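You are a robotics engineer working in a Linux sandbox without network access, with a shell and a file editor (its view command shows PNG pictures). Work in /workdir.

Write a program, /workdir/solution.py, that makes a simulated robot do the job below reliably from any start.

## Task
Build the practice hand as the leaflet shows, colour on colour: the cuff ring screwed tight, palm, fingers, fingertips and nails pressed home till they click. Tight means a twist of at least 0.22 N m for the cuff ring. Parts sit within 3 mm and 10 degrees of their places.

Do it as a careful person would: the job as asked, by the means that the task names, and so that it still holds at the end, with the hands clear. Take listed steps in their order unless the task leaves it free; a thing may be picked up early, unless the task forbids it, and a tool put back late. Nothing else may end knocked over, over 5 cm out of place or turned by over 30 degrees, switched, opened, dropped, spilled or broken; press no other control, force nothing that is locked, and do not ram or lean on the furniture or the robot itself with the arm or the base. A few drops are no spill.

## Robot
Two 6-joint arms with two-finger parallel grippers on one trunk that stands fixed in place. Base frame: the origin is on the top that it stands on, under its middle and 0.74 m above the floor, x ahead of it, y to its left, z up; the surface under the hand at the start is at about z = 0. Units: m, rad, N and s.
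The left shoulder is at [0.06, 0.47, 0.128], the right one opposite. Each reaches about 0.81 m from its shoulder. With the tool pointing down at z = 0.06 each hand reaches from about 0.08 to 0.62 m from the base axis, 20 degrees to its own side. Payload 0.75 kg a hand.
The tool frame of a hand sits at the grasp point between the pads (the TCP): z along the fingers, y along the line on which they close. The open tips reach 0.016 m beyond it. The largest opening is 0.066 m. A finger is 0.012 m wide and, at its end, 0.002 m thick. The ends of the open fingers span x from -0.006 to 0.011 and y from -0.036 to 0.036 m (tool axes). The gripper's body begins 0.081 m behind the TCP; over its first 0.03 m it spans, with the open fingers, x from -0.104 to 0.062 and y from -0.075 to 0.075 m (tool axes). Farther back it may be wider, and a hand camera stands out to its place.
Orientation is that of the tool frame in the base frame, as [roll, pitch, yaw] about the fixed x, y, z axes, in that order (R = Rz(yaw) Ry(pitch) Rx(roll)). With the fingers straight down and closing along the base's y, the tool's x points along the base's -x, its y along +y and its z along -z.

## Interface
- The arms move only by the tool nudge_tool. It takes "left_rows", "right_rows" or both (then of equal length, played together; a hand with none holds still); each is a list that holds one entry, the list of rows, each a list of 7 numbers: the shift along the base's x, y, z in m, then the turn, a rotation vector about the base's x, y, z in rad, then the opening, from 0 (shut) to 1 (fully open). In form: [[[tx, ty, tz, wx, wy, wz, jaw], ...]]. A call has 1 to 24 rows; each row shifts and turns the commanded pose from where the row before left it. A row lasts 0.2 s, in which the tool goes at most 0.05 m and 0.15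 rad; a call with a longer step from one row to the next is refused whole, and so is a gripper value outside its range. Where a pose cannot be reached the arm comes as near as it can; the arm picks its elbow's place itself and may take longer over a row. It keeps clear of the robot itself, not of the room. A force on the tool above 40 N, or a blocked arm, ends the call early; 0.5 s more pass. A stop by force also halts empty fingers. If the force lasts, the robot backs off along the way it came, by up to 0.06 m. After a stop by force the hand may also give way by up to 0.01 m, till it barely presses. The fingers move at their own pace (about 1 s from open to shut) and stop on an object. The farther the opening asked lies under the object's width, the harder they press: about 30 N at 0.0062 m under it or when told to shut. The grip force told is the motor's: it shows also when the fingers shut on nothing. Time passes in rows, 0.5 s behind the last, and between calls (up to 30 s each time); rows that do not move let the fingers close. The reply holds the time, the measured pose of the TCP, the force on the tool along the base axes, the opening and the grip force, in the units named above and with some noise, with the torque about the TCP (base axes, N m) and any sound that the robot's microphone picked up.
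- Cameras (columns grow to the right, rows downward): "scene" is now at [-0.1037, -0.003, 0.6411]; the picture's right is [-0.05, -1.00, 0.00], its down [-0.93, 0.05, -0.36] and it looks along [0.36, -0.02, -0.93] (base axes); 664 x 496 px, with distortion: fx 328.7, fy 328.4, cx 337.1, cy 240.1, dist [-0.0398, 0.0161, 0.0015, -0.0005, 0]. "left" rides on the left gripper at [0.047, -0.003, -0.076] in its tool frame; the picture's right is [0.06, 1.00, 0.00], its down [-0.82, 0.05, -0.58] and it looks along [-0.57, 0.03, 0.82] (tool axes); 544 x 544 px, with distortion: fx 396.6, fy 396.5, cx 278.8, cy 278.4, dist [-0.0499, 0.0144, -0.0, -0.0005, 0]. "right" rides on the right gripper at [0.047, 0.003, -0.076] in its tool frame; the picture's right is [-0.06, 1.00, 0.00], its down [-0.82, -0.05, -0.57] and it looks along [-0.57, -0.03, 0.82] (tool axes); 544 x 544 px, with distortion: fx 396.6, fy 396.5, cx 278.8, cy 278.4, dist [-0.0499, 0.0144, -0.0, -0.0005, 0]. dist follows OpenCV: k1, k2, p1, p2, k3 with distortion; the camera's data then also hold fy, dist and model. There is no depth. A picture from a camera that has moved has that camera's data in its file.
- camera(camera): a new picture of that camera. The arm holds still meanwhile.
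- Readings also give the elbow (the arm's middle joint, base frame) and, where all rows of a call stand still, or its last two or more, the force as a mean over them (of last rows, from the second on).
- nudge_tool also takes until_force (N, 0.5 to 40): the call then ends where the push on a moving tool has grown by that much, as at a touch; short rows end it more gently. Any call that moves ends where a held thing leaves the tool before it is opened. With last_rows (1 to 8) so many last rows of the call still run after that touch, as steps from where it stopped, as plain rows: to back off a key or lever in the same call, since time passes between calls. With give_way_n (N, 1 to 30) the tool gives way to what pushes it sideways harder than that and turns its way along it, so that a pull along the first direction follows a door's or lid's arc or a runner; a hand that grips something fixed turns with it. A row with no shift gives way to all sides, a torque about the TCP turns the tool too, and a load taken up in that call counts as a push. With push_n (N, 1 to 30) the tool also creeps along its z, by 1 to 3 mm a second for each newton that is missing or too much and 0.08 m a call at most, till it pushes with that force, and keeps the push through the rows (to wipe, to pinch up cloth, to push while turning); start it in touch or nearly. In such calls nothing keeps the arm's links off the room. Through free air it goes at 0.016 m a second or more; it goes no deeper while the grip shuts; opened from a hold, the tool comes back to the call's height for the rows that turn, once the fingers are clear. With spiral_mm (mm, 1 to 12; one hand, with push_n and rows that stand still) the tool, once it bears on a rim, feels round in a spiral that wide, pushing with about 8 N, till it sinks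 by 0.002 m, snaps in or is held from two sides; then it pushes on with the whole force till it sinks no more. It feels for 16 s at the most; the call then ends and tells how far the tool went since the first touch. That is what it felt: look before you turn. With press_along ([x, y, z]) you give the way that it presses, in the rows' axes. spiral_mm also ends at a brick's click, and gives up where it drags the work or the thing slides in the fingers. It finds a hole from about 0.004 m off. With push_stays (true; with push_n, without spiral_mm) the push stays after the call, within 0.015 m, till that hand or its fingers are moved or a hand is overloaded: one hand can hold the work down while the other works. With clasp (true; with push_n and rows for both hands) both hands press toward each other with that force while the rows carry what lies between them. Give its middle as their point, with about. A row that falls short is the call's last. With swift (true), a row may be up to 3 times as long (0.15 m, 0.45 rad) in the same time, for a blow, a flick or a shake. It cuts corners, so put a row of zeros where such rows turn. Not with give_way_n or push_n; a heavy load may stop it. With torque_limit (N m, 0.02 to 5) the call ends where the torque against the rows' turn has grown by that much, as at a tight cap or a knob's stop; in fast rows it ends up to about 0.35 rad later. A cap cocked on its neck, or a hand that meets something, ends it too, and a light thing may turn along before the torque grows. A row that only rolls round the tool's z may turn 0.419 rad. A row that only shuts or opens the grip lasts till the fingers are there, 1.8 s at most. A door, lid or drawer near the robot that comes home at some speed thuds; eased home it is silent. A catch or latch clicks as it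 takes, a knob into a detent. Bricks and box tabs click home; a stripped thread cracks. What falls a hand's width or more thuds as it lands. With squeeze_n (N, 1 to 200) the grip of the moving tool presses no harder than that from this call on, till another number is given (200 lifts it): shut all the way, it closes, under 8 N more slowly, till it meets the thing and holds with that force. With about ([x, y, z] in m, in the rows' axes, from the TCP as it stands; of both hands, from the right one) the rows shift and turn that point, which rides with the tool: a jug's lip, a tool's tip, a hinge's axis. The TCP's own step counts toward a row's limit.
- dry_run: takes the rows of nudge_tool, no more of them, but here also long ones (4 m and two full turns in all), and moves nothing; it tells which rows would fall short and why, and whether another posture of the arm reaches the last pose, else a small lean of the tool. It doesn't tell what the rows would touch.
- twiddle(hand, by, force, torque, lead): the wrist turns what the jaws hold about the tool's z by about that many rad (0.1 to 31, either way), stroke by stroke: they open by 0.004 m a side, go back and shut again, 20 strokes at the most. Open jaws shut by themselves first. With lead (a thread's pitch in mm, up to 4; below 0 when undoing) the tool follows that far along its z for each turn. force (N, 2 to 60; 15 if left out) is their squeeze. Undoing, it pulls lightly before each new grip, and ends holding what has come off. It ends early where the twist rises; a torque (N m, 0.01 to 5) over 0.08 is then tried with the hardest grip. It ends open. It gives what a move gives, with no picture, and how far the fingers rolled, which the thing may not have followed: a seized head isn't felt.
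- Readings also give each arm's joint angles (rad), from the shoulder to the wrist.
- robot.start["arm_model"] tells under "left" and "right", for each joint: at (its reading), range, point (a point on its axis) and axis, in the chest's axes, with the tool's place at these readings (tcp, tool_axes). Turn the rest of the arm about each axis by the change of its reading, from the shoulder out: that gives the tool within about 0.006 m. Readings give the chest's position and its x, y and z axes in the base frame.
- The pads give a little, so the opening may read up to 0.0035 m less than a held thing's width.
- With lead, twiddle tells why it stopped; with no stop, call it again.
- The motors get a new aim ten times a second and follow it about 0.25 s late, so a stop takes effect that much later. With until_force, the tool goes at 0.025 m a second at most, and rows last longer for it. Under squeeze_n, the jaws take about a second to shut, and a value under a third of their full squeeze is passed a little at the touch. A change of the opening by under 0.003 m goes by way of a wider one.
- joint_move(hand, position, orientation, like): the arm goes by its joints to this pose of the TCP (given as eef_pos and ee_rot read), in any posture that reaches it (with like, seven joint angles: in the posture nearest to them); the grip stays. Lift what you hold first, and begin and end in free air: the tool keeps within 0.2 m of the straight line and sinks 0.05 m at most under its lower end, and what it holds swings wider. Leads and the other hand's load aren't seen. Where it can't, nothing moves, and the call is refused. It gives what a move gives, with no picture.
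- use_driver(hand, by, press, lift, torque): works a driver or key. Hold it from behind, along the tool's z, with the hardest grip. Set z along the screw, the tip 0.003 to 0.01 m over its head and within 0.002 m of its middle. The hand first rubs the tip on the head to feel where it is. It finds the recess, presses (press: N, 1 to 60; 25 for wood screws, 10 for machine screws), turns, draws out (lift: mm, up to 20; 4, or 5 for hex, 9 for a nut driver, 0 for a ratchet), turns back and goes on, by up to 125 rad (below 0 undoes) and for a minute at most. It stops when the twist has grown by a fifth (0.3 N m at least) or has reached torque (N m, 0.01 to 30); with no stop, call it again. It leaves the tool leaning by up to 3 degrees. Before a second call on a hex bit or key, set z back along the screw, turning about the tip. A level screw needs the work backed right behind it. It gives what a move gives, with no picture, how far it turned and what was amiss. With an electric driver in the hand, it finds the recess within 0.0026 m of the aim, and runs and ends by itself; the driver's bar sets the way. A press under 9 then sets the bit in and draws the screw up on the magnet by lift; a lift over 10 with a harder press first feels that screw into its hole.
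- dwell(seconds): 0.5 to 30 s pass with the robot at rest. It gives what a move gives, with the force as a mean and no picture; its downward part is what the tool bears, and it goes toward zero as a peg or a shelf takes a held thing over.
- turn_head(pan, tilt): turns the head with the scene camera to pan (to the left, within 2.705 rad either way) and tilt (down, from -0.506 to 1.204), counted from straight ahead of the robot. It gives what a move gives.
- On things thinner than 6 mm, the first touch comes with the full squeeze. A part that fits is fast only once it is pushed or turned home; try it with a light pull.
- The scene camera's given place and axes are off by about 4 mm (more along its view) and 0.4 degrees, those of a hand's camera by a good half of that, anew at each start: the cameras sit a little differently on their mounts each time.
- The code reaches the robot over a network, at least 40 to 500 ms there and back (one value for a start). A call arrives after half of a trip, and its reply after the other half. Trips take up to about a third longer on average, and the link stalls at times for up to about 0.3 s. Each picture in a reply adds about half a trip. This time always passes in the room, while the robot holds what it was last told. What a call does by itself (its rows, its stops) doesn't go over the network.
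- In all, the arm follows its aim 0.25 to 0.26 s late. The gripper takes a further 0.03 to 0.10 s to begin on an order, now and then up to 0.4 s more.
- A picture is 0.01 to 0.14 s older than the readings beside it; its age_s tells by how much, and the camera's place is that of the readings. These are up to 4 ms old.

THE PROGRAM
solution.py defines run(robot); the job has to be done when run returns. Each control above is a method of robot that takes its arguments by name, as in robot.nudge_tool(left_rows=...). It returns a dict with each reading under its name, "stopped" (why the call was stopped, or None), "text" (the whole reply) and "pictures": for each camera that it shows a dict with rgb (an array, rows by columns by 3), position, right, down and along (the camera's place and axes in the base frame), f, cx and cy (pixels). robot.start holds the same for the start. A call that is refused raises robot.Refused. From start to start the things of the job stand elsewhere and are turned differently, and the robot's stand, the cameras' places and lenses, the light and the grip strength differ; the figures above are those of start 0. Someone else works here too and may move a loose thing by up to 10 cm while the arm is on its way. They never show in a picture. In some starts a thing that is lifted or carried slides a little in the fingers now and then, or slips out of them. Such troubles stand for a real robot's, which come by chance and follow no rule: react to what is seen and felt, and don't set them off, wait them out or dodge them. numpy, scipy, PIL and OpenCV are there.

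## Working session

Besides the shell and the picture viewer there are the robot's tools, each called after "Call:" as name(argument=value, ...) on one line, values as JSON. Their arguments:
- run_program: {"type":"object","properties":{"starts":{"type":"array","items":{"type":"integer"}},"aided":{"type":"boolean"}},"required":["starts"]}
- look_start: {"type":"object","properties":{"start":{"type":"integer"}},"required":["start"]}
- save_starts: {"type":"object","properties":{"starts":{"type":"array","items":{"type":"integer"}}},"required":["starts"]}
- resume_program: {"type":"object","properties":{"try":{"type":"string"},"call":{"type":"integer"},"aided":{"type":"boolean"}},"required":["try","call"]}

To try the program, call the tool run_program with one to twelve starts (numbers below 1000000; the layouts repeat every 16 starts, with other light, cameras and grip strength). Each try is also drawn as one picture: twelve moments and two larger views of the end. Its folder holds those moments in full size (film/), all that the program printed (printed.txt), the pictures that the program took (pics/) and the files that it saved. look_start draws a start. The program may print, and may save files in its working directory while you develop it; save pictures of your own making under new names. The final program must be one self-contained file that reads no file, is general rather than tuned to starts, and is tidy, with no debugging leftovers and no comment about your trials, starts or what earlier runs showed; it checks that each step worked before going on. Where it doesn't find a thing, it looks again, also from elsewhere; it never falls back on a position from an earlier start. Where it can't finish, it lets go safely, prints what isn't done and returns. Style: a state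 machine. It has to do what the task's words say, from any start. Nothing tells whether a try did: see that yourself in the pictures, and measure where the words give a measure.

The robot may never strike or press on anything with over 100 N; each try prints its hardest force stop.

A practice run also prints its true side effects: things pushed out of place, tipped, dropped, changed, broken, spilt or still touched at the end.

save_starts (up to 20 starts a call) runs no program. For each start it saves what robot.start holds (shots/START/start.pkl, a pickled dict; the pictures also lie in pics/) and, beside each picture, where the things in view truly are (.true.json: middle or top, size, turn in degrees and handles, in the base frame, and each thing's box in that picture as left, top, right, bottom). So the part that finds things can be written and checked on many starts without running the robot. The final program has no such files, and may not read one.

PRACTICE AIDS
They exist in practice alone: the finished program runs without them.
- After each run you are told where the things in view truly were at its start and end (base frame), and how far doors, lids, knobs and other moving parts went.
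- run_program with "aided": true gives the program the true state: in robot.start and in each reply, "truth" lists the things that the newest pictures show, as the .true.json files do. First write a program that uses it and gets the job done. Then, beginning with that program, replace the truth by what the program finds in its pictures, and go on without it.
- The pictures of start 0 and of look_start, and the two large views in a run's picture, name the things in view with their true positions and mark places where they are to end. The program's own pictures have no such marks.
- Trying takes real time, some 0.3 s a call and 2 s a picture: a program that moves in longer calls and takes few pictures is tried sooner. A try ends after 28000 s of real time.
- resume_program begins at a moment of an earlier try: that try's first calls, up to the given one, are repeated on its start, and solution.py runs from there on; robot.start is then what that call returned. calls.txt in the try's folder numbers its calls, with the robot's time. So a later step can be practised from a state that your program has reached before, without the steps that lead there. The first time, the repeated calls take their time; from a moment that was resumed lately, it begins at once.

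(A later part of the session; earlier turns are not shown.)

```bash
cd /workdir; cat src/a_geo.py src/d_arm.py
```

```text
import re
from collections import Counter, namedtuple
from enum import Enum
from functools import lru_cache

import cv2
import numpy as np
from scipy.sparse.csgraph import dijkstra
from scipy.spatial import ConvexHull
from scipy.spatial.transform import Rotation

MM = 0.001
DEG = np.pi / 180
UP = np.array([0.0, 0.0, 1.0])


# ---------------------------------------------------------------- geometry

def rot(vector):
    return cv2.Rodrigues(np.asarray(vector, float))[0]


def rotvec(matrix):
    return Rotation.from_matrix(matrix).as_rotvec()


def rot_about(axis, angle):
    i, j = (axis + 1) % 3, (axis + 2) % 3
    R = np.zeros(np.shape(angle) + (3, 3))
    R[..., axis, axis] = 1
    R[..., i, i] = R[..., j, j] = np.cos(angle)
    R[..., j, i], R[..., i, j] = np.sin(angle), -np.sin(angle)
    return R


def rot_x(angle):
    return rot_about(0, angle)


def rot_y(angle):
    return rot_about(1, angle)


def rot_z(angle):
    return rot_about(2, angle)


def pose(position=(0, 0, 0), turn=np.eye(3)):
    """One pose, or many."""
    T = np.zeros(np.broadcast_shapes(np.shape(position)[:-1], turn.shape[:-2]) + (4, 4))
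    T[..., :3, :3], T[..., :3, 3], T[..., 3, 3] = turn, position, 1
    return T


def inv(T):
    return pose(-T[:3, :3].T @ T[:3, 3], T[:3, :3].T)


def carry(T, points):
    points = np.asarray(points, float)
    return points @ np.swapaxes(T[..., :3, :3], -1, -2) + (T[:3, 3] if T.ndim == 2 else T[..., None, :3, 3])


def shifted(T, by):
    return pose(T[..., :3, 3] + by, T[..., :3, :3])


def nudged(T, step):
    """T shifted by step[:3] and turned by step[3:] about its own origin."""
    return pose(T[:3, 3] + step[:3], rot(step[3:]) @ T[:3, :3])


def gap(A, B):
    """The step that takes B to A."""
    return np.r_[A[:3, 3] - B[:3, 3], rotvec(A[:3, :3] @ B[:3, :3].T)]


def norm(v):
    return np.linalg.norm(v, axis=-1)


def wrap(a):
    return (a + np.pi) % (2 * np.pi) - np.pi


def heading(v):
    return np.arctan2(v[1], v[0])


def level(a):
    return np.array([np.cos(a), np.sin(a), 0.0])


def tilt_of(T):
    return np.arccos(np.clip(T[2, 2], -1, 1))
# ---------------------------------------------------------------- the arms

UPPER_ARM = np.array([0.05955, 0.0, 0.3])
FOREARM, HAND = 0.3, 0.2
LOWEST = np.array([-3.05, -1.81, 0.04, -3.05, 0.15, -3.05])
HIGHEST = np.array([3.05, 1.22, 3.1, 3.05, 2.199, 3.05])
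STIFFNESS = np.array([43.0, 265.0, 227.0, 10.0, 37.0, 10.4])       # N m per rad
SLACK = np.array([0.32, 0.36, 0.48, 0.13, 0.14, 0.26]) * DEG       # what a joint's friction holds back
SAG = np.array([0.0, -0.5, -0.55, 0.0, -0.1, 0.0]) * DEG           # and what the arm's weight does
OPENING = 0.066
DOWN = np.diag([-1.0, 1.0, -1.0])


class Trouble(Exception):
    """A step did not go as planned."""


class Unreachable(Trouble):
    """No way leads there."""


def links(shoulder, q):
    """The tool's pose, and a point on each joint's axis and that axis."""
    waist = rot_z(q[..., 0])
    upper = waist @ rot_y(q[..., 1])
    fore = upper @ rot_y(q[..., 2]) @ rot_z(q[..., 3])
    tool = fore @ rot_y(q[..., 4]) @ rot_z(q[..., 5])
    elbow = shoulder + upper @ UPPER_ARM
    wrist = elbow + FOREARM * fore[..., 2]
    root = shoulder + 0 * elbow
    return (pose(wrist + HAND * tool[..., 2], tool), np.stack([root, root, elbow, wrist, wrist, wrist], -2),
            np.stack([waist[..., 2], waist[..., 1], waist[..., 1], fore[..., 2], fore[..., 1], tool[..., 2]], -2))


def jacobian(shoulder, q, point):
    _, points, axes = links(shoulder, q)
    return np.r_[np.cross(axes, point - points).T, axes.T]


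def joints_for(shoulder, T):
    """The joint angles for one pose or many; NaN where the arm is too short."""
    R = T[..., :3, :3]
    w = T[..., :3, 3] - HAND * R[..., 2] - shoulder
    waist, out = np.arctan2(w[..., 1], w[..., 0]), np.hypot(w[..., 0], w[..., 1])
    upper, crook = norm(UPPER_ARM), np.arctan2(UPPER_ARM[0], UPPER_ARM[2])
    c = ((w * w).sum(-1) - upper ** 2 - FOREARM ** 2) / (2 * upper * FOREARM)
    bend = np.arccos(np.where(np.abs(c) < 1, c, np.nan))
    lift = np.arctan2(out, w[..., 2]) - np.arctan2(FOREARM * np.sin(bend), upper + FOREARM * np.cos(bend))
    cw, sw, cp, sp = np.cos(waist), np.sin(waist), np.cos(lift + bend), np.sin(lift + bend)
    x, y, z = (np.einsum("...i,...ij->...j", np.stack(axis, -1), R)
               for axis in ((cw * cp, sw * cp, -sp), (-sw, cw, 0 * cw), (cw * sp, sw * sp, cp)))
    return np.stack([waist, lift - crook, bend + crook, np.arctan2(y[..., 2], x[..., 2]),
                     np.arccos(np.clip(z[..., 2], -1, 1)), np.arctan2(z[..., 1], -z[..., 0])], -1)


def leeway(q):
    """How far the joints are from their limits, a stretched elbow counting as one."""
    return np.nan_to_num(np.minimum(np.minimum(q - LOWEST, HIGHEST - q).min(-1), q[..., 2] - 0.5), nan=-9)


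class Belief:
    """The joint covariance of all that is estimated. Each owner holds its own mean and can shift it."""

    def __init__(self):
        self.slots, self.P = {}, np.zeros((0, 0))

    def reset(self, owner, spread):
        if owner not in self.slots:
            self.slots[owner] = slice(len(self.P), len(self.P) + len(spread))
            self.P = np.pad(self.P, (0, len(spread)))
        self.fade(owner, np.zeros(len(spread)), spread)

    def drop(self, owner):
        slot = self.slots.pop(owner)
        self.P = np.delete(np.delete(self.P, slot, 0), slot, 1)
        size = slot.stop - slot.start
        self.slots = {other: s if s.start < slot.start else slice(s.start - size, s.stop - size)
                      for other, s in self.slots.items()}

    def fade(self, owner, keep, spread):
        slot = self.slots[owner]
        self.P[slot] *= keep[:, None]
        self.P[:, slot] *= keep
        self.P[slot, slot] += covariance(spread)

    def loosen(self, owner, spread):
        self.fade(owner, np.ones(len(spread)), spread)

    def spread(self, owner):
        return np.sqrt(np.diag(self.P)[self.slots[owner]])

    def map(self, owners):
        """How the owners' poses follow from the state."""
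        G = np.zeros((6 * len(owners), len(self.P)))
        for k, owner in enumerate(owners):
            G[6 * k:6 * k + 6, self.slots[owner]] = owner.sway()
        return G

    def learn(self, G, prior, step, posterior):
        gain = np.linalg.solve(prior, G @ self.P).T
        self.P -= gain @ (prior - posterior) @ gain.T
        self.P = (self.P + self.P.T) / 2
        change = gain @ step
        for owner, slot in self.slots.items():
            owner.shift(change[slot])


def covariance(spread):
    spread = np.asarray(spread, float)
    return np.diag(spread ** 2) if spread.ndim == 1 else spread


class Arm:
    """One arm. T is the true pose of its jaws: the readings, with the errors learnt so far."""

    PLAY = 0.12 * DEG

    def __init__(self, robot, side, belief):
        self.robot, self.side, self.belief = robot, side, belief
        start = robot.start
        self.shoulder = np.array(start["chest position"]) + start["arm_model"][side]["point"][1]
        self.unlearn()
        self.sag, self.jaw, self.held, self.q, self.aim = SAG.copy(), 1.0, None, None, None
        self.jaws, self.clicked, self.refusals = Body(None, np.eye(4), self), False, []
        self.take(start)
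        self.eye = inv(self.told) @ camera_pose(start["pictures"][side])

    def unlearn(self):
        self.offsets, self.play, self.flange = np.zeros(6), np.zeros(6), pose([0.0016, 0.0009, 0.001])
        self.belief.reset(self, np.r_[np.array([1.5, 1, 1, 3.5, 2, 3]) * DEG, [self.PLAY] * 6,
                                      [1.2 * MM] * 3, [0.25 * DEG] * 3])

    @property
    def place(self):
        return self.T

    def chain(self):
        return [self]

    def shift(self, step):
        self.offsets, self.play = self.offsets + step[:6], self.play + step[6:12]
        self.flange = nudged(self.flange, step[12:])
        self.T = self.pose_at(self.q)

    def sway(self):
        J = jacobian(self.shoulder, self.q + self.offsets, self.T[:3, 3])
        return np.c_[J, J, np.kron(np.eye(2), self.T[:3, :3])]

    def pose_at(self, q):
        return links(self.shoulder, q + self.offsets + self.play)[0] @ self.flange

    def joints_at(self, T):
        """The joint readings at which the jaws truly have this pose."""
        return joints_for(self.shoulder, T @ inv(self.flange)) - self.offsets - self.play

    def take(self, reply):
        self.reply = reply
        self.force, self.torque = np.array(reply[self.side + "_wrist_force"]), np.array(reply[self.side + "_torque"])
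        self.width = reply[self.side + "_grip_width"]
        self.jaws.shape = jaws_shape(self.width)
        turn = Rotation.from_euler("xyz", reply[self.side + "_ee_rot"]).as_matrix()
        self.is_at(pose(reply[self.side + "_eef_pos"], turn))

    def is_at(self, told):
        self.told = told
        q = joints_for(self.shoulder, told)
        if np.isnan(q).any():
            q = self.q
        if self.q is not None:
            keep = np.exp(-np.abs(q - self.q).max() / 0.15 - 0.01)
            self.play = self.play * keep
            self.belief.fade(self, np.r_[np.ones(6), [keep] * 6, np.ones(6)],
                             np.r_[[0.02 * DEG * (1 - keep)] * 6, [self.PLAY * np.sqrt(1 - keep ** 2)] * 6, np.zeros(6)])
        self.q = q
        self.T = self.pose_at(q)

    def call(self, tool, **arguments):
        self.take(getattr(self.robot, tool)(**arguments))
        self.listen(self.reply)

    def listen(self, reply):
        self.clicked |= re.search(r"heard:.*(snap|click)", reply["text"]) is not None

    def sync(self):
        """Sets the command to a known pose: the one at which the arm stays where it is."""
        self.aim = self.q + self.sag
        T = links(self.shoulder, self.aim)[0]
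        try:
            self.call("joint_move", hand=self.side, position=T[:3, 3].tolist(),
                      orientation=Rotation.from_matrix(T[:3, :3]).as_euler("xyz").tolist(),
                      like=self.reply[self.side + "_joint angles"])
        except self.robot.Refused:
            pass

    def send(self, rows, **options):
        """False if the torque limit ended the rows; any other stop is trouble."""
        for k in range(0, len(rows), 24):
            self.call("nudge_tool", **{self.side + "_rows": [np.array(rows[k:k + 24]).tolist()]}, **options)
            stop, text = self.reply["stopped"], self.reply["text"]
            if stop or "out of reach" in text:
                self.aim = self.q.copy()
                if "now the measured one" not in text:
                    self.sync()
                if not stop:
                    self.refusals.append(self.q)
                    raise Unreachable(f"the {self.side} arm would meet the robot")
                if "torque" not in stop:
                    raise Trouble(f"the {self.side} arm was stopped: {stop}")
                return False
        return True

    def command(self, aims, jaw=None, pace=1.0, rest=0, **options):
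        """Takes the command through these joint angles."""
        self.jaw = self.jaw if jaw is None else jaw
        rows = []
        for a, b in zip([self.aim] + list(aims), aims):
            count = 1
            while True:
                poses = links(self.shoulder, np.linspace(a, b, count + 1))[0]
                steps = np.array([gap(B, A) for A, B in zip(poses, poses[1:])])
                over = max(norm(steps[:, :3]).max() / 0.047, norm(steps[:, 3:]).max() / 0.143,
                           np.abs(b - a).max() / count / 0.2) / pace
                if over <= 1:
                    break
                count = int(np.ceil(count * over))
            rows += [np.r_[step, self.jaw] for step in steps]
        self.aim = np.array(aims[-1])
        return self.send(rows + [np.r_[np.zeros(6), self.jaw]] * rest, **options)

    def follow(self, path, free=True, **options):
        """Takes the joints through these readings, with the command ahead of their friction and sag.
        The sag is learnt from moves through free air."""
        aims, lag = [], self.aim - self.q
        for last, q in zip([self.q] + list(path), path):
            way = np.clip((q - last) / (0.12 * DEG), -1, 1)
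            lag = lag + np.abs(way) * (self.sag + SLACK * np.sign(way) - lag)
            aims.append(q + lag)
        self.command(aims, **options)
        if free and np.abs(self.q - q).max() < 1.5 * DEG:
            self.sag = self.sag + 0.3 * (q - self.q) * (np.abs(way) == 1)

    def line(self, T, pitch=0.02):
        """Joint readings along the straight way to T."""
        step = gap(T, self.T)
        count = int(np.ceil(max(norm(step[:3]) / pitch, norm(step[3:]) / (5 * pitch), 1)))
        return [self.joints_at(nudged(self.T, step * k / count)) for k in range(1, count + 1)]

    def go(self, T, pitch=0.02, **options):
        path = self.line(T, pitch)
        if leeway(np.array(path)).min() < -0.1:
            raise Unreachable(f"the {self.side} arm is at the end of a joint")
        self.follow(path, **options)

    def settle(self, T, point, tolerance, tries, **options):
        """Repeats a move till this point of the tool is at its place."""
        for _ in range(tries):
            if norm((carry(T, point) - carry(self.T, point)) * (1, 1, 0.3)) < tolerance:
                break
            self.go(T, **options)

    def push(self, point, force):
        """Adds a force at the point: each soft joint is commanded as far on as it will give."""
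        self.command([self.aim + jacobian(self.shoulder, self.q, point)[:3].T @ force / STIFFNESS])

    def relax(self):
        self.command([self.q + self.sag])

    def roll(self, angle, sink=0.0, **options):
        """Turns the last joint alone (clockwise, looking along the fingers), going down a little."""
        aim = joints_for(self.shoulder, shifted(links(self.shoulder, self.aim)[0], -sink * UP))
        return self.command([np.r_[aim[:5], self.aim[5] + angle]], **options)

    def grip(self, width):
        self.jaw = min(width / OPENING, 1.0)
        self.send([np.r_[np.zeros(6), self.jaw]] * 2)

    def picture(self):
        reply = self.robot.camera(camera=self.side)
        self.listen(reply)
        return View(reply["pictures"][self.side], self, self.eye)
```

```bash
cd /workdir; cat src/k_work.py
```

```text
# ---------------------------------------------------------------- handling the parts

# Spreads of a held part's pose, along and about the tool's axes.
GRIPPED = np.array([0.0006, 0.001, 0.0006, 2 * DEG, 2 * DEG, 2 * DEG])
SLID = np.array([0.001, 0.0002, 0.001, 0.5 * DEG, 2.5 * DEG, 1 * DEG])
PADS = np.array([PAD_MIDDLE, 0.0, 0.009])
PUSH = 2.5              # N, one step of pressing
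MOST_PUSHES = 10
FEELERS = [(0, 0), (0, 0), (0, 0), (1.5, 0), (-1.5, 0), (0, 1.5), (0, -1.5), (2, 2), (-2, -2), (2, -2), (-2, 2)]    # mm
RING_REST = 0.004       # how much higher the ring lies before it is screwed
UNSCREWED = np.array([0.0007, 0.0007, 0.001, 1.2 * DEG, 1.2 * DEG, 1 * DEG])
PITCH = 0.002
FOLLOWS = 0.9           # the share of the hand's turn that the base follows
TIGHT = 0.36            # N m over what the turning hand's own friction reads


class Lost(Trouble):
    """A thing does not show where it should."""

    def __init__(self, thing):
        super().__init__(f"the {thing.name} is not where it was")
        self.thing = thing


def find_again(world, arm, things, spread):
    """A look at the things, the first of which may have been shifted meanwhile."""
    view = arm.picture()
    for share in (0.4, 1.5):
        world.belief.loosen(things[0].chain()[-1], spread * share)
        if world.look(view, things):
            return view
    raise Lost(things[0])


class Handling:
    """One arm takes one part to its goal."""

    def __init__(self, world, thing, move):
        self.world, self.thing, self.move, self.arm, self.aborted = world, thing, move, move.arm, False

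    # taking

    def grasp_pose(self):
        return self.thing.place @ self.move.hold.pose

    def approach(self):
        """Brings the open jaws before the part. False if it is turned otherwise than thought."""
        world, arm, thing = self.world, self.arm, self.thing
        take_turn(world, arm)
        travel(world, arm, arm.joints_at(back_off(self.grasp_pose(), 0.055)), self.move.hold.gape / OPENING)
        before, spread = thing.place, resting_spread(thing.chain()[-1].T)
        recheck(world, find_again(world, arm, [thing], spread), thing, spread)
        return norm(gap(thing.place, before) * np.repeat((1 / 0.015, 1 / (12 * DEG)), 3)) < 1

    def grasp(self):
        world, arm, thing = self.world, self.arm, self.thing
        arm.go(back_off(self.grasp_pose(), 0.025))
        find_again(world, arm, [thing], resting_spread(thing.chain()[-1].T) / 4)
        for distance in (0.012, 0.004):
            arm.go(back_off(self.grasp_pose(), distance), pace=0.4)
        arm.settle(self.grasp_pose(), PADS, 0.001, 3, free=False)
        arm.grip(0)
        if not max(self.move.hold.width - 0.006, 0.001) < arm.width < self.move.hold.width + 0.004:
            raise Lost(thing)
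        T = inv(arm.T) @ thing.place
        world.put(thing.name, shifted(T, (0, -(T @ self.move.hold.pose)[1, 3], 0)), self.about_pads(T, GRIPPED), arm)
        arm.held = thing

    @staticmethod
    def about_pads(T, spread):
        lever = np.eye(6)
        lever[:3, 3:] = np.cross(np.eye(3), T[:3, 3] - PADS).T
        return lever @ covariance(spread) @ lever.T

    def lift(self):
        """False if the part turns out to be held otherwise than planned."""
        arm, thing = self.arm, self.thing
        start = arm.T
        for height in (0.008, 0.03):
            arm.go(shifted(start, height * UP), pace=0.3, free=height > 0.01)
        view = arm.picture()
        self.see_held(view)
        recheck(self.world, view, thing, self.about_pads(thing.T, 2 * GRIPPED))
        return norm(gap(inv(thing.T), self.move.hold.pose)[3:]) < 10 * DEG

    def see_held(self, view):
        """Measures how the part sits in the jaws, where it may have slid."""
        world, thing = self.world, self.thing
        for share in (0.4, 2, 5):
            world.belief.loosen(thing, self.about_pads(thing.T, SLID * share))
            if self.arm.width > 0.001 and world.look(view, [thing]):
                return
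        raise Lost(thing)

    # putting

    @property
    def goal(self):
        return self.move.goal if self.move.on is None else self.move.on.place @ self.move.goal

    @property
    def entry(self):
        return 0.0 if self.move.on is None else ENTRY[self.thing.kind]

    @property
    def bottom(self):
        return RING_REST * (self.thing.kind == "ring" and self.move.final)

    @property
    def clicks(self):
        return self.move.final and self.thing.kind not in ("wrist", "ring")

    @property
    def error(self):
        return self.thing.place[:3, 3] - self.goal[:3, 3]

    def tool_at(self, height, aside=0):
        return shifted(self.goal, height * UP + aside) @ inv(self.thing.T)

    def carry(self):
        """Brings the part over its goal, high enough to touch nothing before it has looked."""
        world, arm = self.world, self.arm
        heights = self.entry + HOVER + np.arange(0.01, 0.07, 0.01)
        q = arm.joints_at(np.array([self.tool_at(height) for height in heights]))
        room = Space(world, arm, load=self.thing).room_at(np.nan_to_num(q), [arm.width])
        merit = np.where(leeway(q) > 0, np.minimum(room, 0.009) - 0.02 * heights, -1)
        travel(world, arm, q[merit.argmax()] if merit.max() > -1 else arm.joints_at(self.tool_at(self.entry + HOVER)))
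        if self.move.on is not None:
            self.aim(STANDING / 3)
        while self.error[2] > self.entry + HOVER + 0.02:
            arm.go(self.tool_at(self.error[2] - 0.015))

    def aim(self, spread):
        """Looks at the held part together with the nearest thing that shows of what it goes on."""
        world, view, chain = self.world, self.arm.picture(), self.move.on.chain()
        self.see_held(view)
        for share in (1, 3):
            world.belief.loosen(chain[-1], spread * share)
            if any(world.look(view, [self.thing, landmark]) for landmark in chain):
                return
        raise Lost(self.move.on)

    def lower(self, bottom, aside=0):
        """Goes down in short steps, till the part is there or does not follow."""
        while not self.arm.clicked and self.error[2] > bottom + 0.001:
            before = self.error[2]
            self.arm.go(self.tool_at(max(before - 0.006, bottom - 0.002), aside), pace=0.1, free=False)
            if before - self.error[2] < 0.001:
                break

    def insert(self):
        """Finds the way into the seat; where the part lands on the rim, it is lifted and aimed anew."""
        world, arm, thing, entry = self.world, self.arm, self.thing, self.entry
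        for feeler in FEELERS:
            aside, arm.clicked = np.r_[feeler, 0] * MM, False
            arm.go(self.tool_at(entry + HOVER))
            self.aim(STANDING / 30)
            arm.go(self.tool_at(entry + 0.006, aside), pace=0.3)
            arm.settle(self.tool_at(entry + 0.0025, aside), thing.T[:3, 3], 0.0007, 5, free=False)
            self.lower(self.bottom, aside)
            if thing.kind == "nail" and self.error[2] > 0.003:
                self.press(2)
            if arm.clicked or self.error[2] < min(entry - 0.0018, self.bottom + 0.008):
                if self.press_home():
                    return
            elif abs(self.error[2] - entry) < 0.002:
                world.touch(thing, self.move.on, self.error[2] - entry, 0.0004)
            self.draw_out()
        raise Trouble(f"the {thing.name} does not go in")

    def press(self, pushes):
        arm, start = self.arm, self.error
        for _ in range(pushes):
            if arm.clicked or norm((self.error - start)[:2]) > 0.004:
                break
            arm.push(self.thing.place[:3, 3], -PUSH * UP)

    def press_home(self):
        """Whether the part is all the way in. If no click is heard where one is due, a light pull tells."""
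        arm = self.arm
        self.press(MOST_PUSHES if self.clicks else 1)
        if arm.clicked or not self.clicks:
            return arm.clicked or self.error[2] < self.bottom + 0.003
        arm.relax()
        self.aim(STANDING / 10)
        for _ in range(2):
            arm.push(self.thing.place[:3, 3], PUSH * UP)
        return self.error[2] < 0.0012

    def draw_out(self):
        """Lifts the part straight up, till it is clear of its seat."""
        for _ in range(int(self.entry / 0.005) + 3):
            if self.error[2] > self.entry + 0.004:
                return
            self.arm.go(shifted(self.arm.T, 0.008 * UP), pace=0.3, free=False)
        raise Trouble(f"the {self.thing.name} is stuck")

    def set_down(self):
        self.arm.clicked = False
        self.see_held(self.arm.picture())
        self.arm.go(self.tool_at(0.008), pace=0.4)
        self.lower(-0.004)

    def let_go(self):
        """Leaves the part where it is meant to be, and looks whether it stays."""
        world, arm, thing, move = self.world, self.arm, self.thing, self.move
        arm.relax()
        if move.on is None:
            world.put(thing.name, laid(thing.place, 0), STANDING / 3)
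        else:
            spread = SEATED if self.clicks else UNSCREWED if self.bottom else IN_SLOT
            world.put(thing.name, shifted(move.goal, self.bottom * UP), spread, move.on)
        arm.held, start = None, arm.T
        arm.grip(loosened(move.hold.width))
        for distance in (0.012, 0.035):
            arm.go(back_off(start, distance), pace=0.4)
        find_again(world, arm, [thing], STANDING / 3)

    # when it goes wrong

    def still_holds(self):
        self.arm.grip(0)
        return self.arm.width > max(self.move.hold.width - 0.008, 0.001)

    def abort(self):
        """Gets the part clear of its goal, to be set down elsewhere."""
        self.aborted = True
        if norm(self.error[:2]) < 0.01:
            self.draw_out()

    def abandon(self):
        """Lowers the part onto whatever is under it and lets go; where it then is has to be found out."""
        world, arm = self.world, self.arm
        try:
            for _ in range(30 * self.still_holds()):
                height = arm.T[2, 3]
                arm.go(shifted(arm.T, -0.009 * UP), pace=0.3, free=False)
                if height - arm.T[2, 3] < 0.003:
                    break
        except Trouble:
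            arm.relax()
        arm.held = None
        world.forget(self.thing)


class Turning:
    """The upright hand turns the base or the ring with its last joint, stroke by stroke."""

    def __init__(self, world, planner):
        self.world, self.planner, self.arm, self.twists = world, planner, None, [0.1]

    def take_hold(self, name, angle):
        """Grips for a turn by the angle (clockwise). Gives how much of it there is room for."""
        world, base = self.world, self.world["base"]
        stroke = self.planner.rolling(name, base.place)
        if stroke is None:
            raise Unreachable(f"no hand has room to turn the {name}")
        arm, (least, most) = stroke[0], stroke[1][:, 5]
        self.arm, angle = arm, np.clip(angle, least - most, most - least)
        first = np.clip(0, least + abs(angle) / 2, most - abs(angle) / 2) - angle / 2

        def tool_at(height):
            return over_axis(arm, base.place[:3, 3] * (1, 1, 0) + (ROLL_HEIGHT[name] + height) * UP, first)

        take_turn(world, arm)
        travel(world, arm, arm.joints_at(tool_at(0.055)), 1.0)
        for height, spread in ((0.03, STANDING), (0.012, STANDING / 5)):
            find_again(world, arm, [base], spread)
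            arm.go(tool_at(height))
        arm.go(tool_at(0.004), pace=0.3)
        arm.settle(tool_at(0), PADS, 0.0008, 4, free=False)
        arm.grip(0)
        if abs(arm.width - 2 * MM * (DIM["base"][2] if name == "base" else DIM["ring"][0])) > 0.004:
            raise Lost(world[name])
        return angle

    def release(self):
        arm = self.arm
        arm.relax()
        arm.grip(OPENING)
        arm.go(shifted(arm.T, 0.015 * UP), pace=0.4)
        arm.go(shifted(arm.T, 0.04 * UP))

    def move_base(self, goal):
        """One stroke toward the goal; the jaws slip a little on the round boss."""
        world, base = self.world, self.world["base"]
        angle = self.take_hold("base", -gap(goal, base.place)[5] / FOLLOWS)
        arm, grip = self.arm, inv(self.arm.T) @ base.place
        arm.roll(angle, pace=0.5)
        for _ in range(10):
            step = (goal - arm.T @ grip)[:3, 3] * (1, 1, 0)
            if norm(step) < 0.008:
                break
            arm.push(arm.T[:3, 3], 1.5 * step / norm(step))
        world.put("base", pose((arm.T @ grip)[:3, 3] * (1, 1, 0), rot_z(-FOLLOWS * angle) @ base.place[:3, :3]),
                  STANDING * (0.5, 0.5, 1, 1, 1, 3))
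        self.release()
        if not recheck(world, arm.picture(), base, STANDING)[0]:
            raise Lost(base)

    def screw(self, angle):
        """One stroke on the ring. Gives how far it has turned, and whether it is tight."""
        angle = self.take_hold("ring", angle)
        arm, start, tight = self.arm, self.arm.q[5], False
        if angle < 0:
            arm.roll(angle, PITCH * angle / (2 * np.pi), pace=0.5)
        arm.push(arm.T[:3, 3], -PUSH * UP)
        for _ in range(15):
            more = min(start + angle - arm.q[5], 0.8)
            if tight or more < 0.1:
                break
            if arm.roll(more, PITCH * more / (2 * np.pi), pace=0.5, torque_limit=0.15):
                self.twists.append(arm.torque[2])
            else:
                tight = self.tighten(start + angle)
        turned = arm.q[5] - start
        self.release()
        return turned, tight

    def tighten(self, end):
        """Creeps on. True once the twist is high enough, or stays up while the jaws slip."""
        arm, twists = self.arm, []
        arm.relax()
        arm.push(arm.T[:3, 3], -2 * PUSH * UP)
        while len(twists) < 14 and arm.q[5] < end:
            arm.roll(2.5 * DEG)
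            twists.append(arm.torque[2] - np.median(self.twists))
            if len(twists) > 2 and min(twists[-2:]) > TIGHT:
                return True
            if len(twists) > 4 and max(twists[-3:]) < 0.1:
                return False
        return len(twists) > 8 and np.median(twists[-6:]) > 0.7 * TIGHT
```

```bash
cd /workdir; cat src/l_job.py src/i_move.py
```

```text
# ---------------------------------------------------------------- the state machine

State = Enum("State", "READY SURVEY CHOOSE TURN_BASE SCREW APPROACH GRASP CARRY PUT LET_GO RECOVER INSPECT FINISH END")
PATIENCE = 8            # setbacks that one step may have
HOPELESS = 90           # the cost from which a move leads nowhere


class Job:
    """Each state is a method that gives the next state. Trouble in any of them leads to RECOVER."""

    def __init__(self, robot):
        self.world = World(robot)
        self.surveyor, self.planner = Survey(self.world), Planner(self.world)
        self.turning, self.handling = Turning(self.world, self.planner), None
        self.task, self.setbacks, self.doubted = "finding the parts", Counter(), []
        self.base_goal, self.strokes, self.screwed, self.tight = None, 0, 0.0, False

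    def run(self):
        state = State.READY
        while state is not State.END:
            try:
                state = getattr(self, state.name.lower())()
            except (Trouble, self.world.robot.Refused) as trouble:
                state = self.set_back(trouble, state)

    def set_back(self, trouble, state):
        print(f"{self.task}: {trouble}")
        self.setbacks[self.task] += 1
        if isinstance(trouble, Lost):
            self.doubted.append(trouble.thing)
        if self.handling:
            self.planner.failures.append((self.handling.thing.name, self.handling.move))
        if self.setbacks[self.task] > PATIENCE + 3:
            return State.END if state is State.FINISH else State.FINISH
        return State.RECOVER

    def is_seated(self, name):
        things = self.world.things
        return name in things and things[name].on is not None and things[name].on is things.get(seat_of(name)[0])

    def ready(self):
        for arm in self.world.arms:
            self.world.find_jaws(arm)
            arm.sync()
        self.world.strangers = [(pose([0.3, 0, 0.06]), (0.25, 0.36, 0.06), 0)]
        return State.SURVEY

    def survey(self):
        self.surveyor.run(self.doubted)
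        self.doubted = []
        return State.CHOOSE

    def choose(self):
        world, planner, self.handling = self.world, self.planner, None
        if not self.is_seated("ring"):
            self.screwed, self.tight = 0.0, False
        elif not self.tight:
            return State.SCREW
        names = next(filter(None, ([name for name in step if not self.is_seated(name)] for step in STEPS)), None)
        if names is None:
            return State.INSPECT
        if names == ["wrist"] and self.base_is_amiss():
            return State.TURN_BASE
        found = [name for name in names if name in world.things]
        if not found:
            self.task = f"finding the {names[0]}"
            self.setbacks[self.task] += 3
            return State.SURVEY if self.setbacks[self.task] < PATIENCE else State.FINISH
        options = []
        for name in planner.order(names, world["base"].place, {name: planner.fetching(name) for name in names})[1]:
            if name in found and all(move.cost > 12 for _, move in options):
                options.append((name, planner.move(world[name], planner.taking(world[name]))))
        name, move = min(options, key=lambda option: option[1].cost)
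        self.task = f"the {name}"
        if move.cost > HOPELESS:
            self.doubted.append(world[name])
            raise Unreachable("no hand can bring it to its place")
        self.handling = Handling(world, world[name], move)
        return State.APPROACH

    def base_is_amiss(self):
        """Whether the base should first be turned so that the hands reach all its places well."""
        world = self.world
        if self.base_goal is None or norm((self.base_goal - world["base"].place)[:3, 3]) > 0.05:
            self.base_goal = self.planner.place_for_base()
        step = gap(self.base_goal, world["base"].place)
        return self.strokes < 6 and (abs(step[5]) > 8 * DEG or norm(step[:3]) > 0.015)

    def turn_base(self):
        self.task, self.strokes = "the base", self.strokes + 1
        self.turning.move_base(self.base_goal)
        return State.CHOOSE

    def screw(self):
        world, self.task = self.world, "the ring"
        turned, tight = self.turning.screw(2 * np.pi)
        self.screwed += turned
        if tight and self.screwed < 1.2 * np.pi:
            self.screwed += self.turning.screw(-self.screwed - 0.5)[0]
            raise Trouble("it went on askew")
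        if not tight and self.screwed > 10 * np.pi:
            self.screwed = 0.0
            raise Lost(world["ring"])
        rest = 0 if tight else max(RING_REST - PITCH * self.screwed / (2 * np.pi), 0)
        world.put("ring", shifted(seat_of("ring")[1], rest * UP), UNSCREWED, world["base"])
        if tight:
            self.tight = True
            world.put("wrist", seat_of("wrist")[1], SEATED * (2, 2, 1, 1, 1, 4), world["base"])
            find_again(world, self.turning.arm, [world["ring"], world["wrist"]], STANDING)
        return State.CHOOSE

    def approach(self):
        if self.handling.approach():
            return State.GRASP
        self.setbacks[self.task] += 0.5
        return State.CHOOSE if self.setbacks[self.task] < PATIENCE else State.FINISH

    def grasp(self):
        self.handling.grasp()
        if not self.handling.lift():
            self.plan_anew(direct=True)
        return State.CARRY

    def plan_anew(self, direct):
        handling = self.handling
        move = self.planner.move(handling.thing, self.planner.holding(handling.thing, handling.move), direct)
        if np.isinf(move.cost):
            raise Unreachable("there is no place for it")
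        handling.move = move

    def carry(self):
        self.handling.carry()
        return State.PUT

    def put(self):
        if self.handling.move.on is None:
            self.handling.set_down()
        else:
            self.handling.insert()
        return State.LET_GO

    def let_go(self):
        self.handling.let_go()
        if self.handling.move.final:
            print(f"{self.task} is in place")
        else:
            self.setbacks[self.task] += 1
        return State.CHOOSE if self.setbacks[self.task] < PATIENCE else State.FINISH

    def recover(self):
        """Puts down what is still held, frees the hands and takes stock."""
        world, handling = self.world, self.handling
        if handling and handling.arm.held:
            if handling.still_holds() and not handling.aborted:
                handling.abort()
                self.plan_anew(direct=False)
                return State.CARRY
            handling.abandon()
        self.handling = None
        for arm in world.arms:
            withdraw(world, arm)
        return State.SURVEY if self.setbacks[self.task] < PATIENCE else State.FINISH

    def inspect(self):
        """A nail at its place shows that all under it still holds, too."""
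        self.task = "the last look"
        for name in STEPS[-1]:
            if not self.surveyor.confirm(self.world[name]):
                self.doubted += self.world[name].chain()
        if self.doubted:
            raise Trouble("something has come off")
        return State.FINISH

    def finish(self):
        undone = [name for name in PARTS if not self.is_seated(name)] + ["screwing the ring tight"] * (not self.tight)
        print("Not done: " + ", ".join(undone) if undone else "The hand is built.")
        self.task = "clearing the hands"
        self.setbacks[self.task] += 2 * PATIENCE
        if self.handling and self.handling.arm.held:
            self.handling.abandon()
        for arm in self.world.arms:
            withdraw(self.world, arm)
            park(self.world, arm)
        return State.END


def run(robot):
    Job(robot).run()
# ---------------------------------------------------------------- getting about

PARKED = np.array([0.0, -0.3, 1.5, 0.0, 1.8, 0.0])
SIGHT = np.array([-0.44, 0.0, 0.9])         # a line of sight between the open jaws, in the tool's frame


def travel(world, arm, goal, jaw=None):
    """Takes the arm round everything to these joint readings."""
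    if leeway(goal) < -0.05:
        raise Unreachable(f"the {arm.side} arm does not reach there")
    width = arm.width if jaw is None else max(arm.width, jaw * OPENING)
    for _ in range(3):
        path = Space(world, arm, load=arm.held).route(arm.q, goal, width)
        if path is None:
            raise Unreachable(f"the {arm.side} arm finds no free way")
        arm.follow([q for q in path for _ in range(2)][:-1], jaw=jaw, pace=0.75)
        if np.abs(arm.q - goal).max() < 2.5 * DEG:
            return
        arm.sync()
    raise Trouble(f"the {arm.side} arm does not get where it should")


def is_parked(arm):
    return np.abs(arm.q - PARKED).max() < 0.1


def park(world, arm):
    if not is_parked(arm):
        travel(world, arm, PARKED)


def withdraw(world, arm):
    """Opens the jaws a little and takes them back from whatever they are at."""
    if is_parked(arm):
        return
    arm.relax()
    arm.grip(loosened(arm.width))
    ways = [back_off(arm.T, 0.04), shifted(arm.T, 0.04 * UP), shifted(arm.T, -0.04 * arm.T[:3, 2])]
    strain = Space(world, arm).strain([np.array(ways)], [arm.width])
    if strain.min() < np.inf:
        arm.go(ways[strain.argmin()], pace=0.4)


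def take_turn(world, arm):
    """One arm works at a time."""
    for other in world.arms:
        if other is not arm:
            park(world, other)


def viewpoint(world, point, distance, arms, shun=(), leave_out=()):
    """An arm and its joint readings for a clear look at the point, not from the bearings to be shunned."""
    bearing, lean, far = (a.ravel() for a in np.meshgrid(BEARINGS[::2], np.array([0, 10, 22, 35]) * DEG,
                                                         distance * np.array([1, 1.2, 1.5])))
    turn, best = leaning(bearing, lean), (np.inf, None, None)
    for arm in arms:
        space = Space(world, arm)
        eye = point - far[:, None] * (turn @ SIGHT)
        T = pose(eye - turn @ arm.eye[:3, 3], turn)
        q = arm.joints_at(T)
        cost = (space.strain([T, shifted(T, -0.015 * UP)], [OPENING]) + 3 * np.abs(lean - 10 * DEG)
                + 5 * (far / distance - 1) + 0.8 * np.nan_to_num(sweep(q, arm.q)) + 1.5 * is_parked(arm))
        ray = np.linspace(np.broadcast_to(point, eye.shape), eye, 12, axis=1)[:, 2:]
        cost += 3 * (Space(world, arm, leave_out).room(ray, 0.012) < 0)
        for seen in shun:
            cost += 4 * np.clip(1 - np.abs(wrap(bearing - seen)) / (100 * DEG), 0, 1)
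        if cost.min() < best[0]:
            best = cost.min(), arm, q[cost.argmin()]
    if best[1] is None:
        raise Unreachable("no arm can look there")
    return best[1:]


def look_at(world, point, distance, arms=None, shun=(), leave_out=()):
    shun = list(shun)
    for _ in range(3):
        arm, q = viewpoint(world, point, distance, arms or world.arms, shun, leave_out)
        try:
            take_turn(world, arm)
            travel(world, arm, q, jaw=1.0)
            return arm.picture()
        except Unreachable:
            shun.append(heading((arm.pose_at(q) @ arm.eye)[:3, 2]))
    raise Unreachable("no arm can look there")
```

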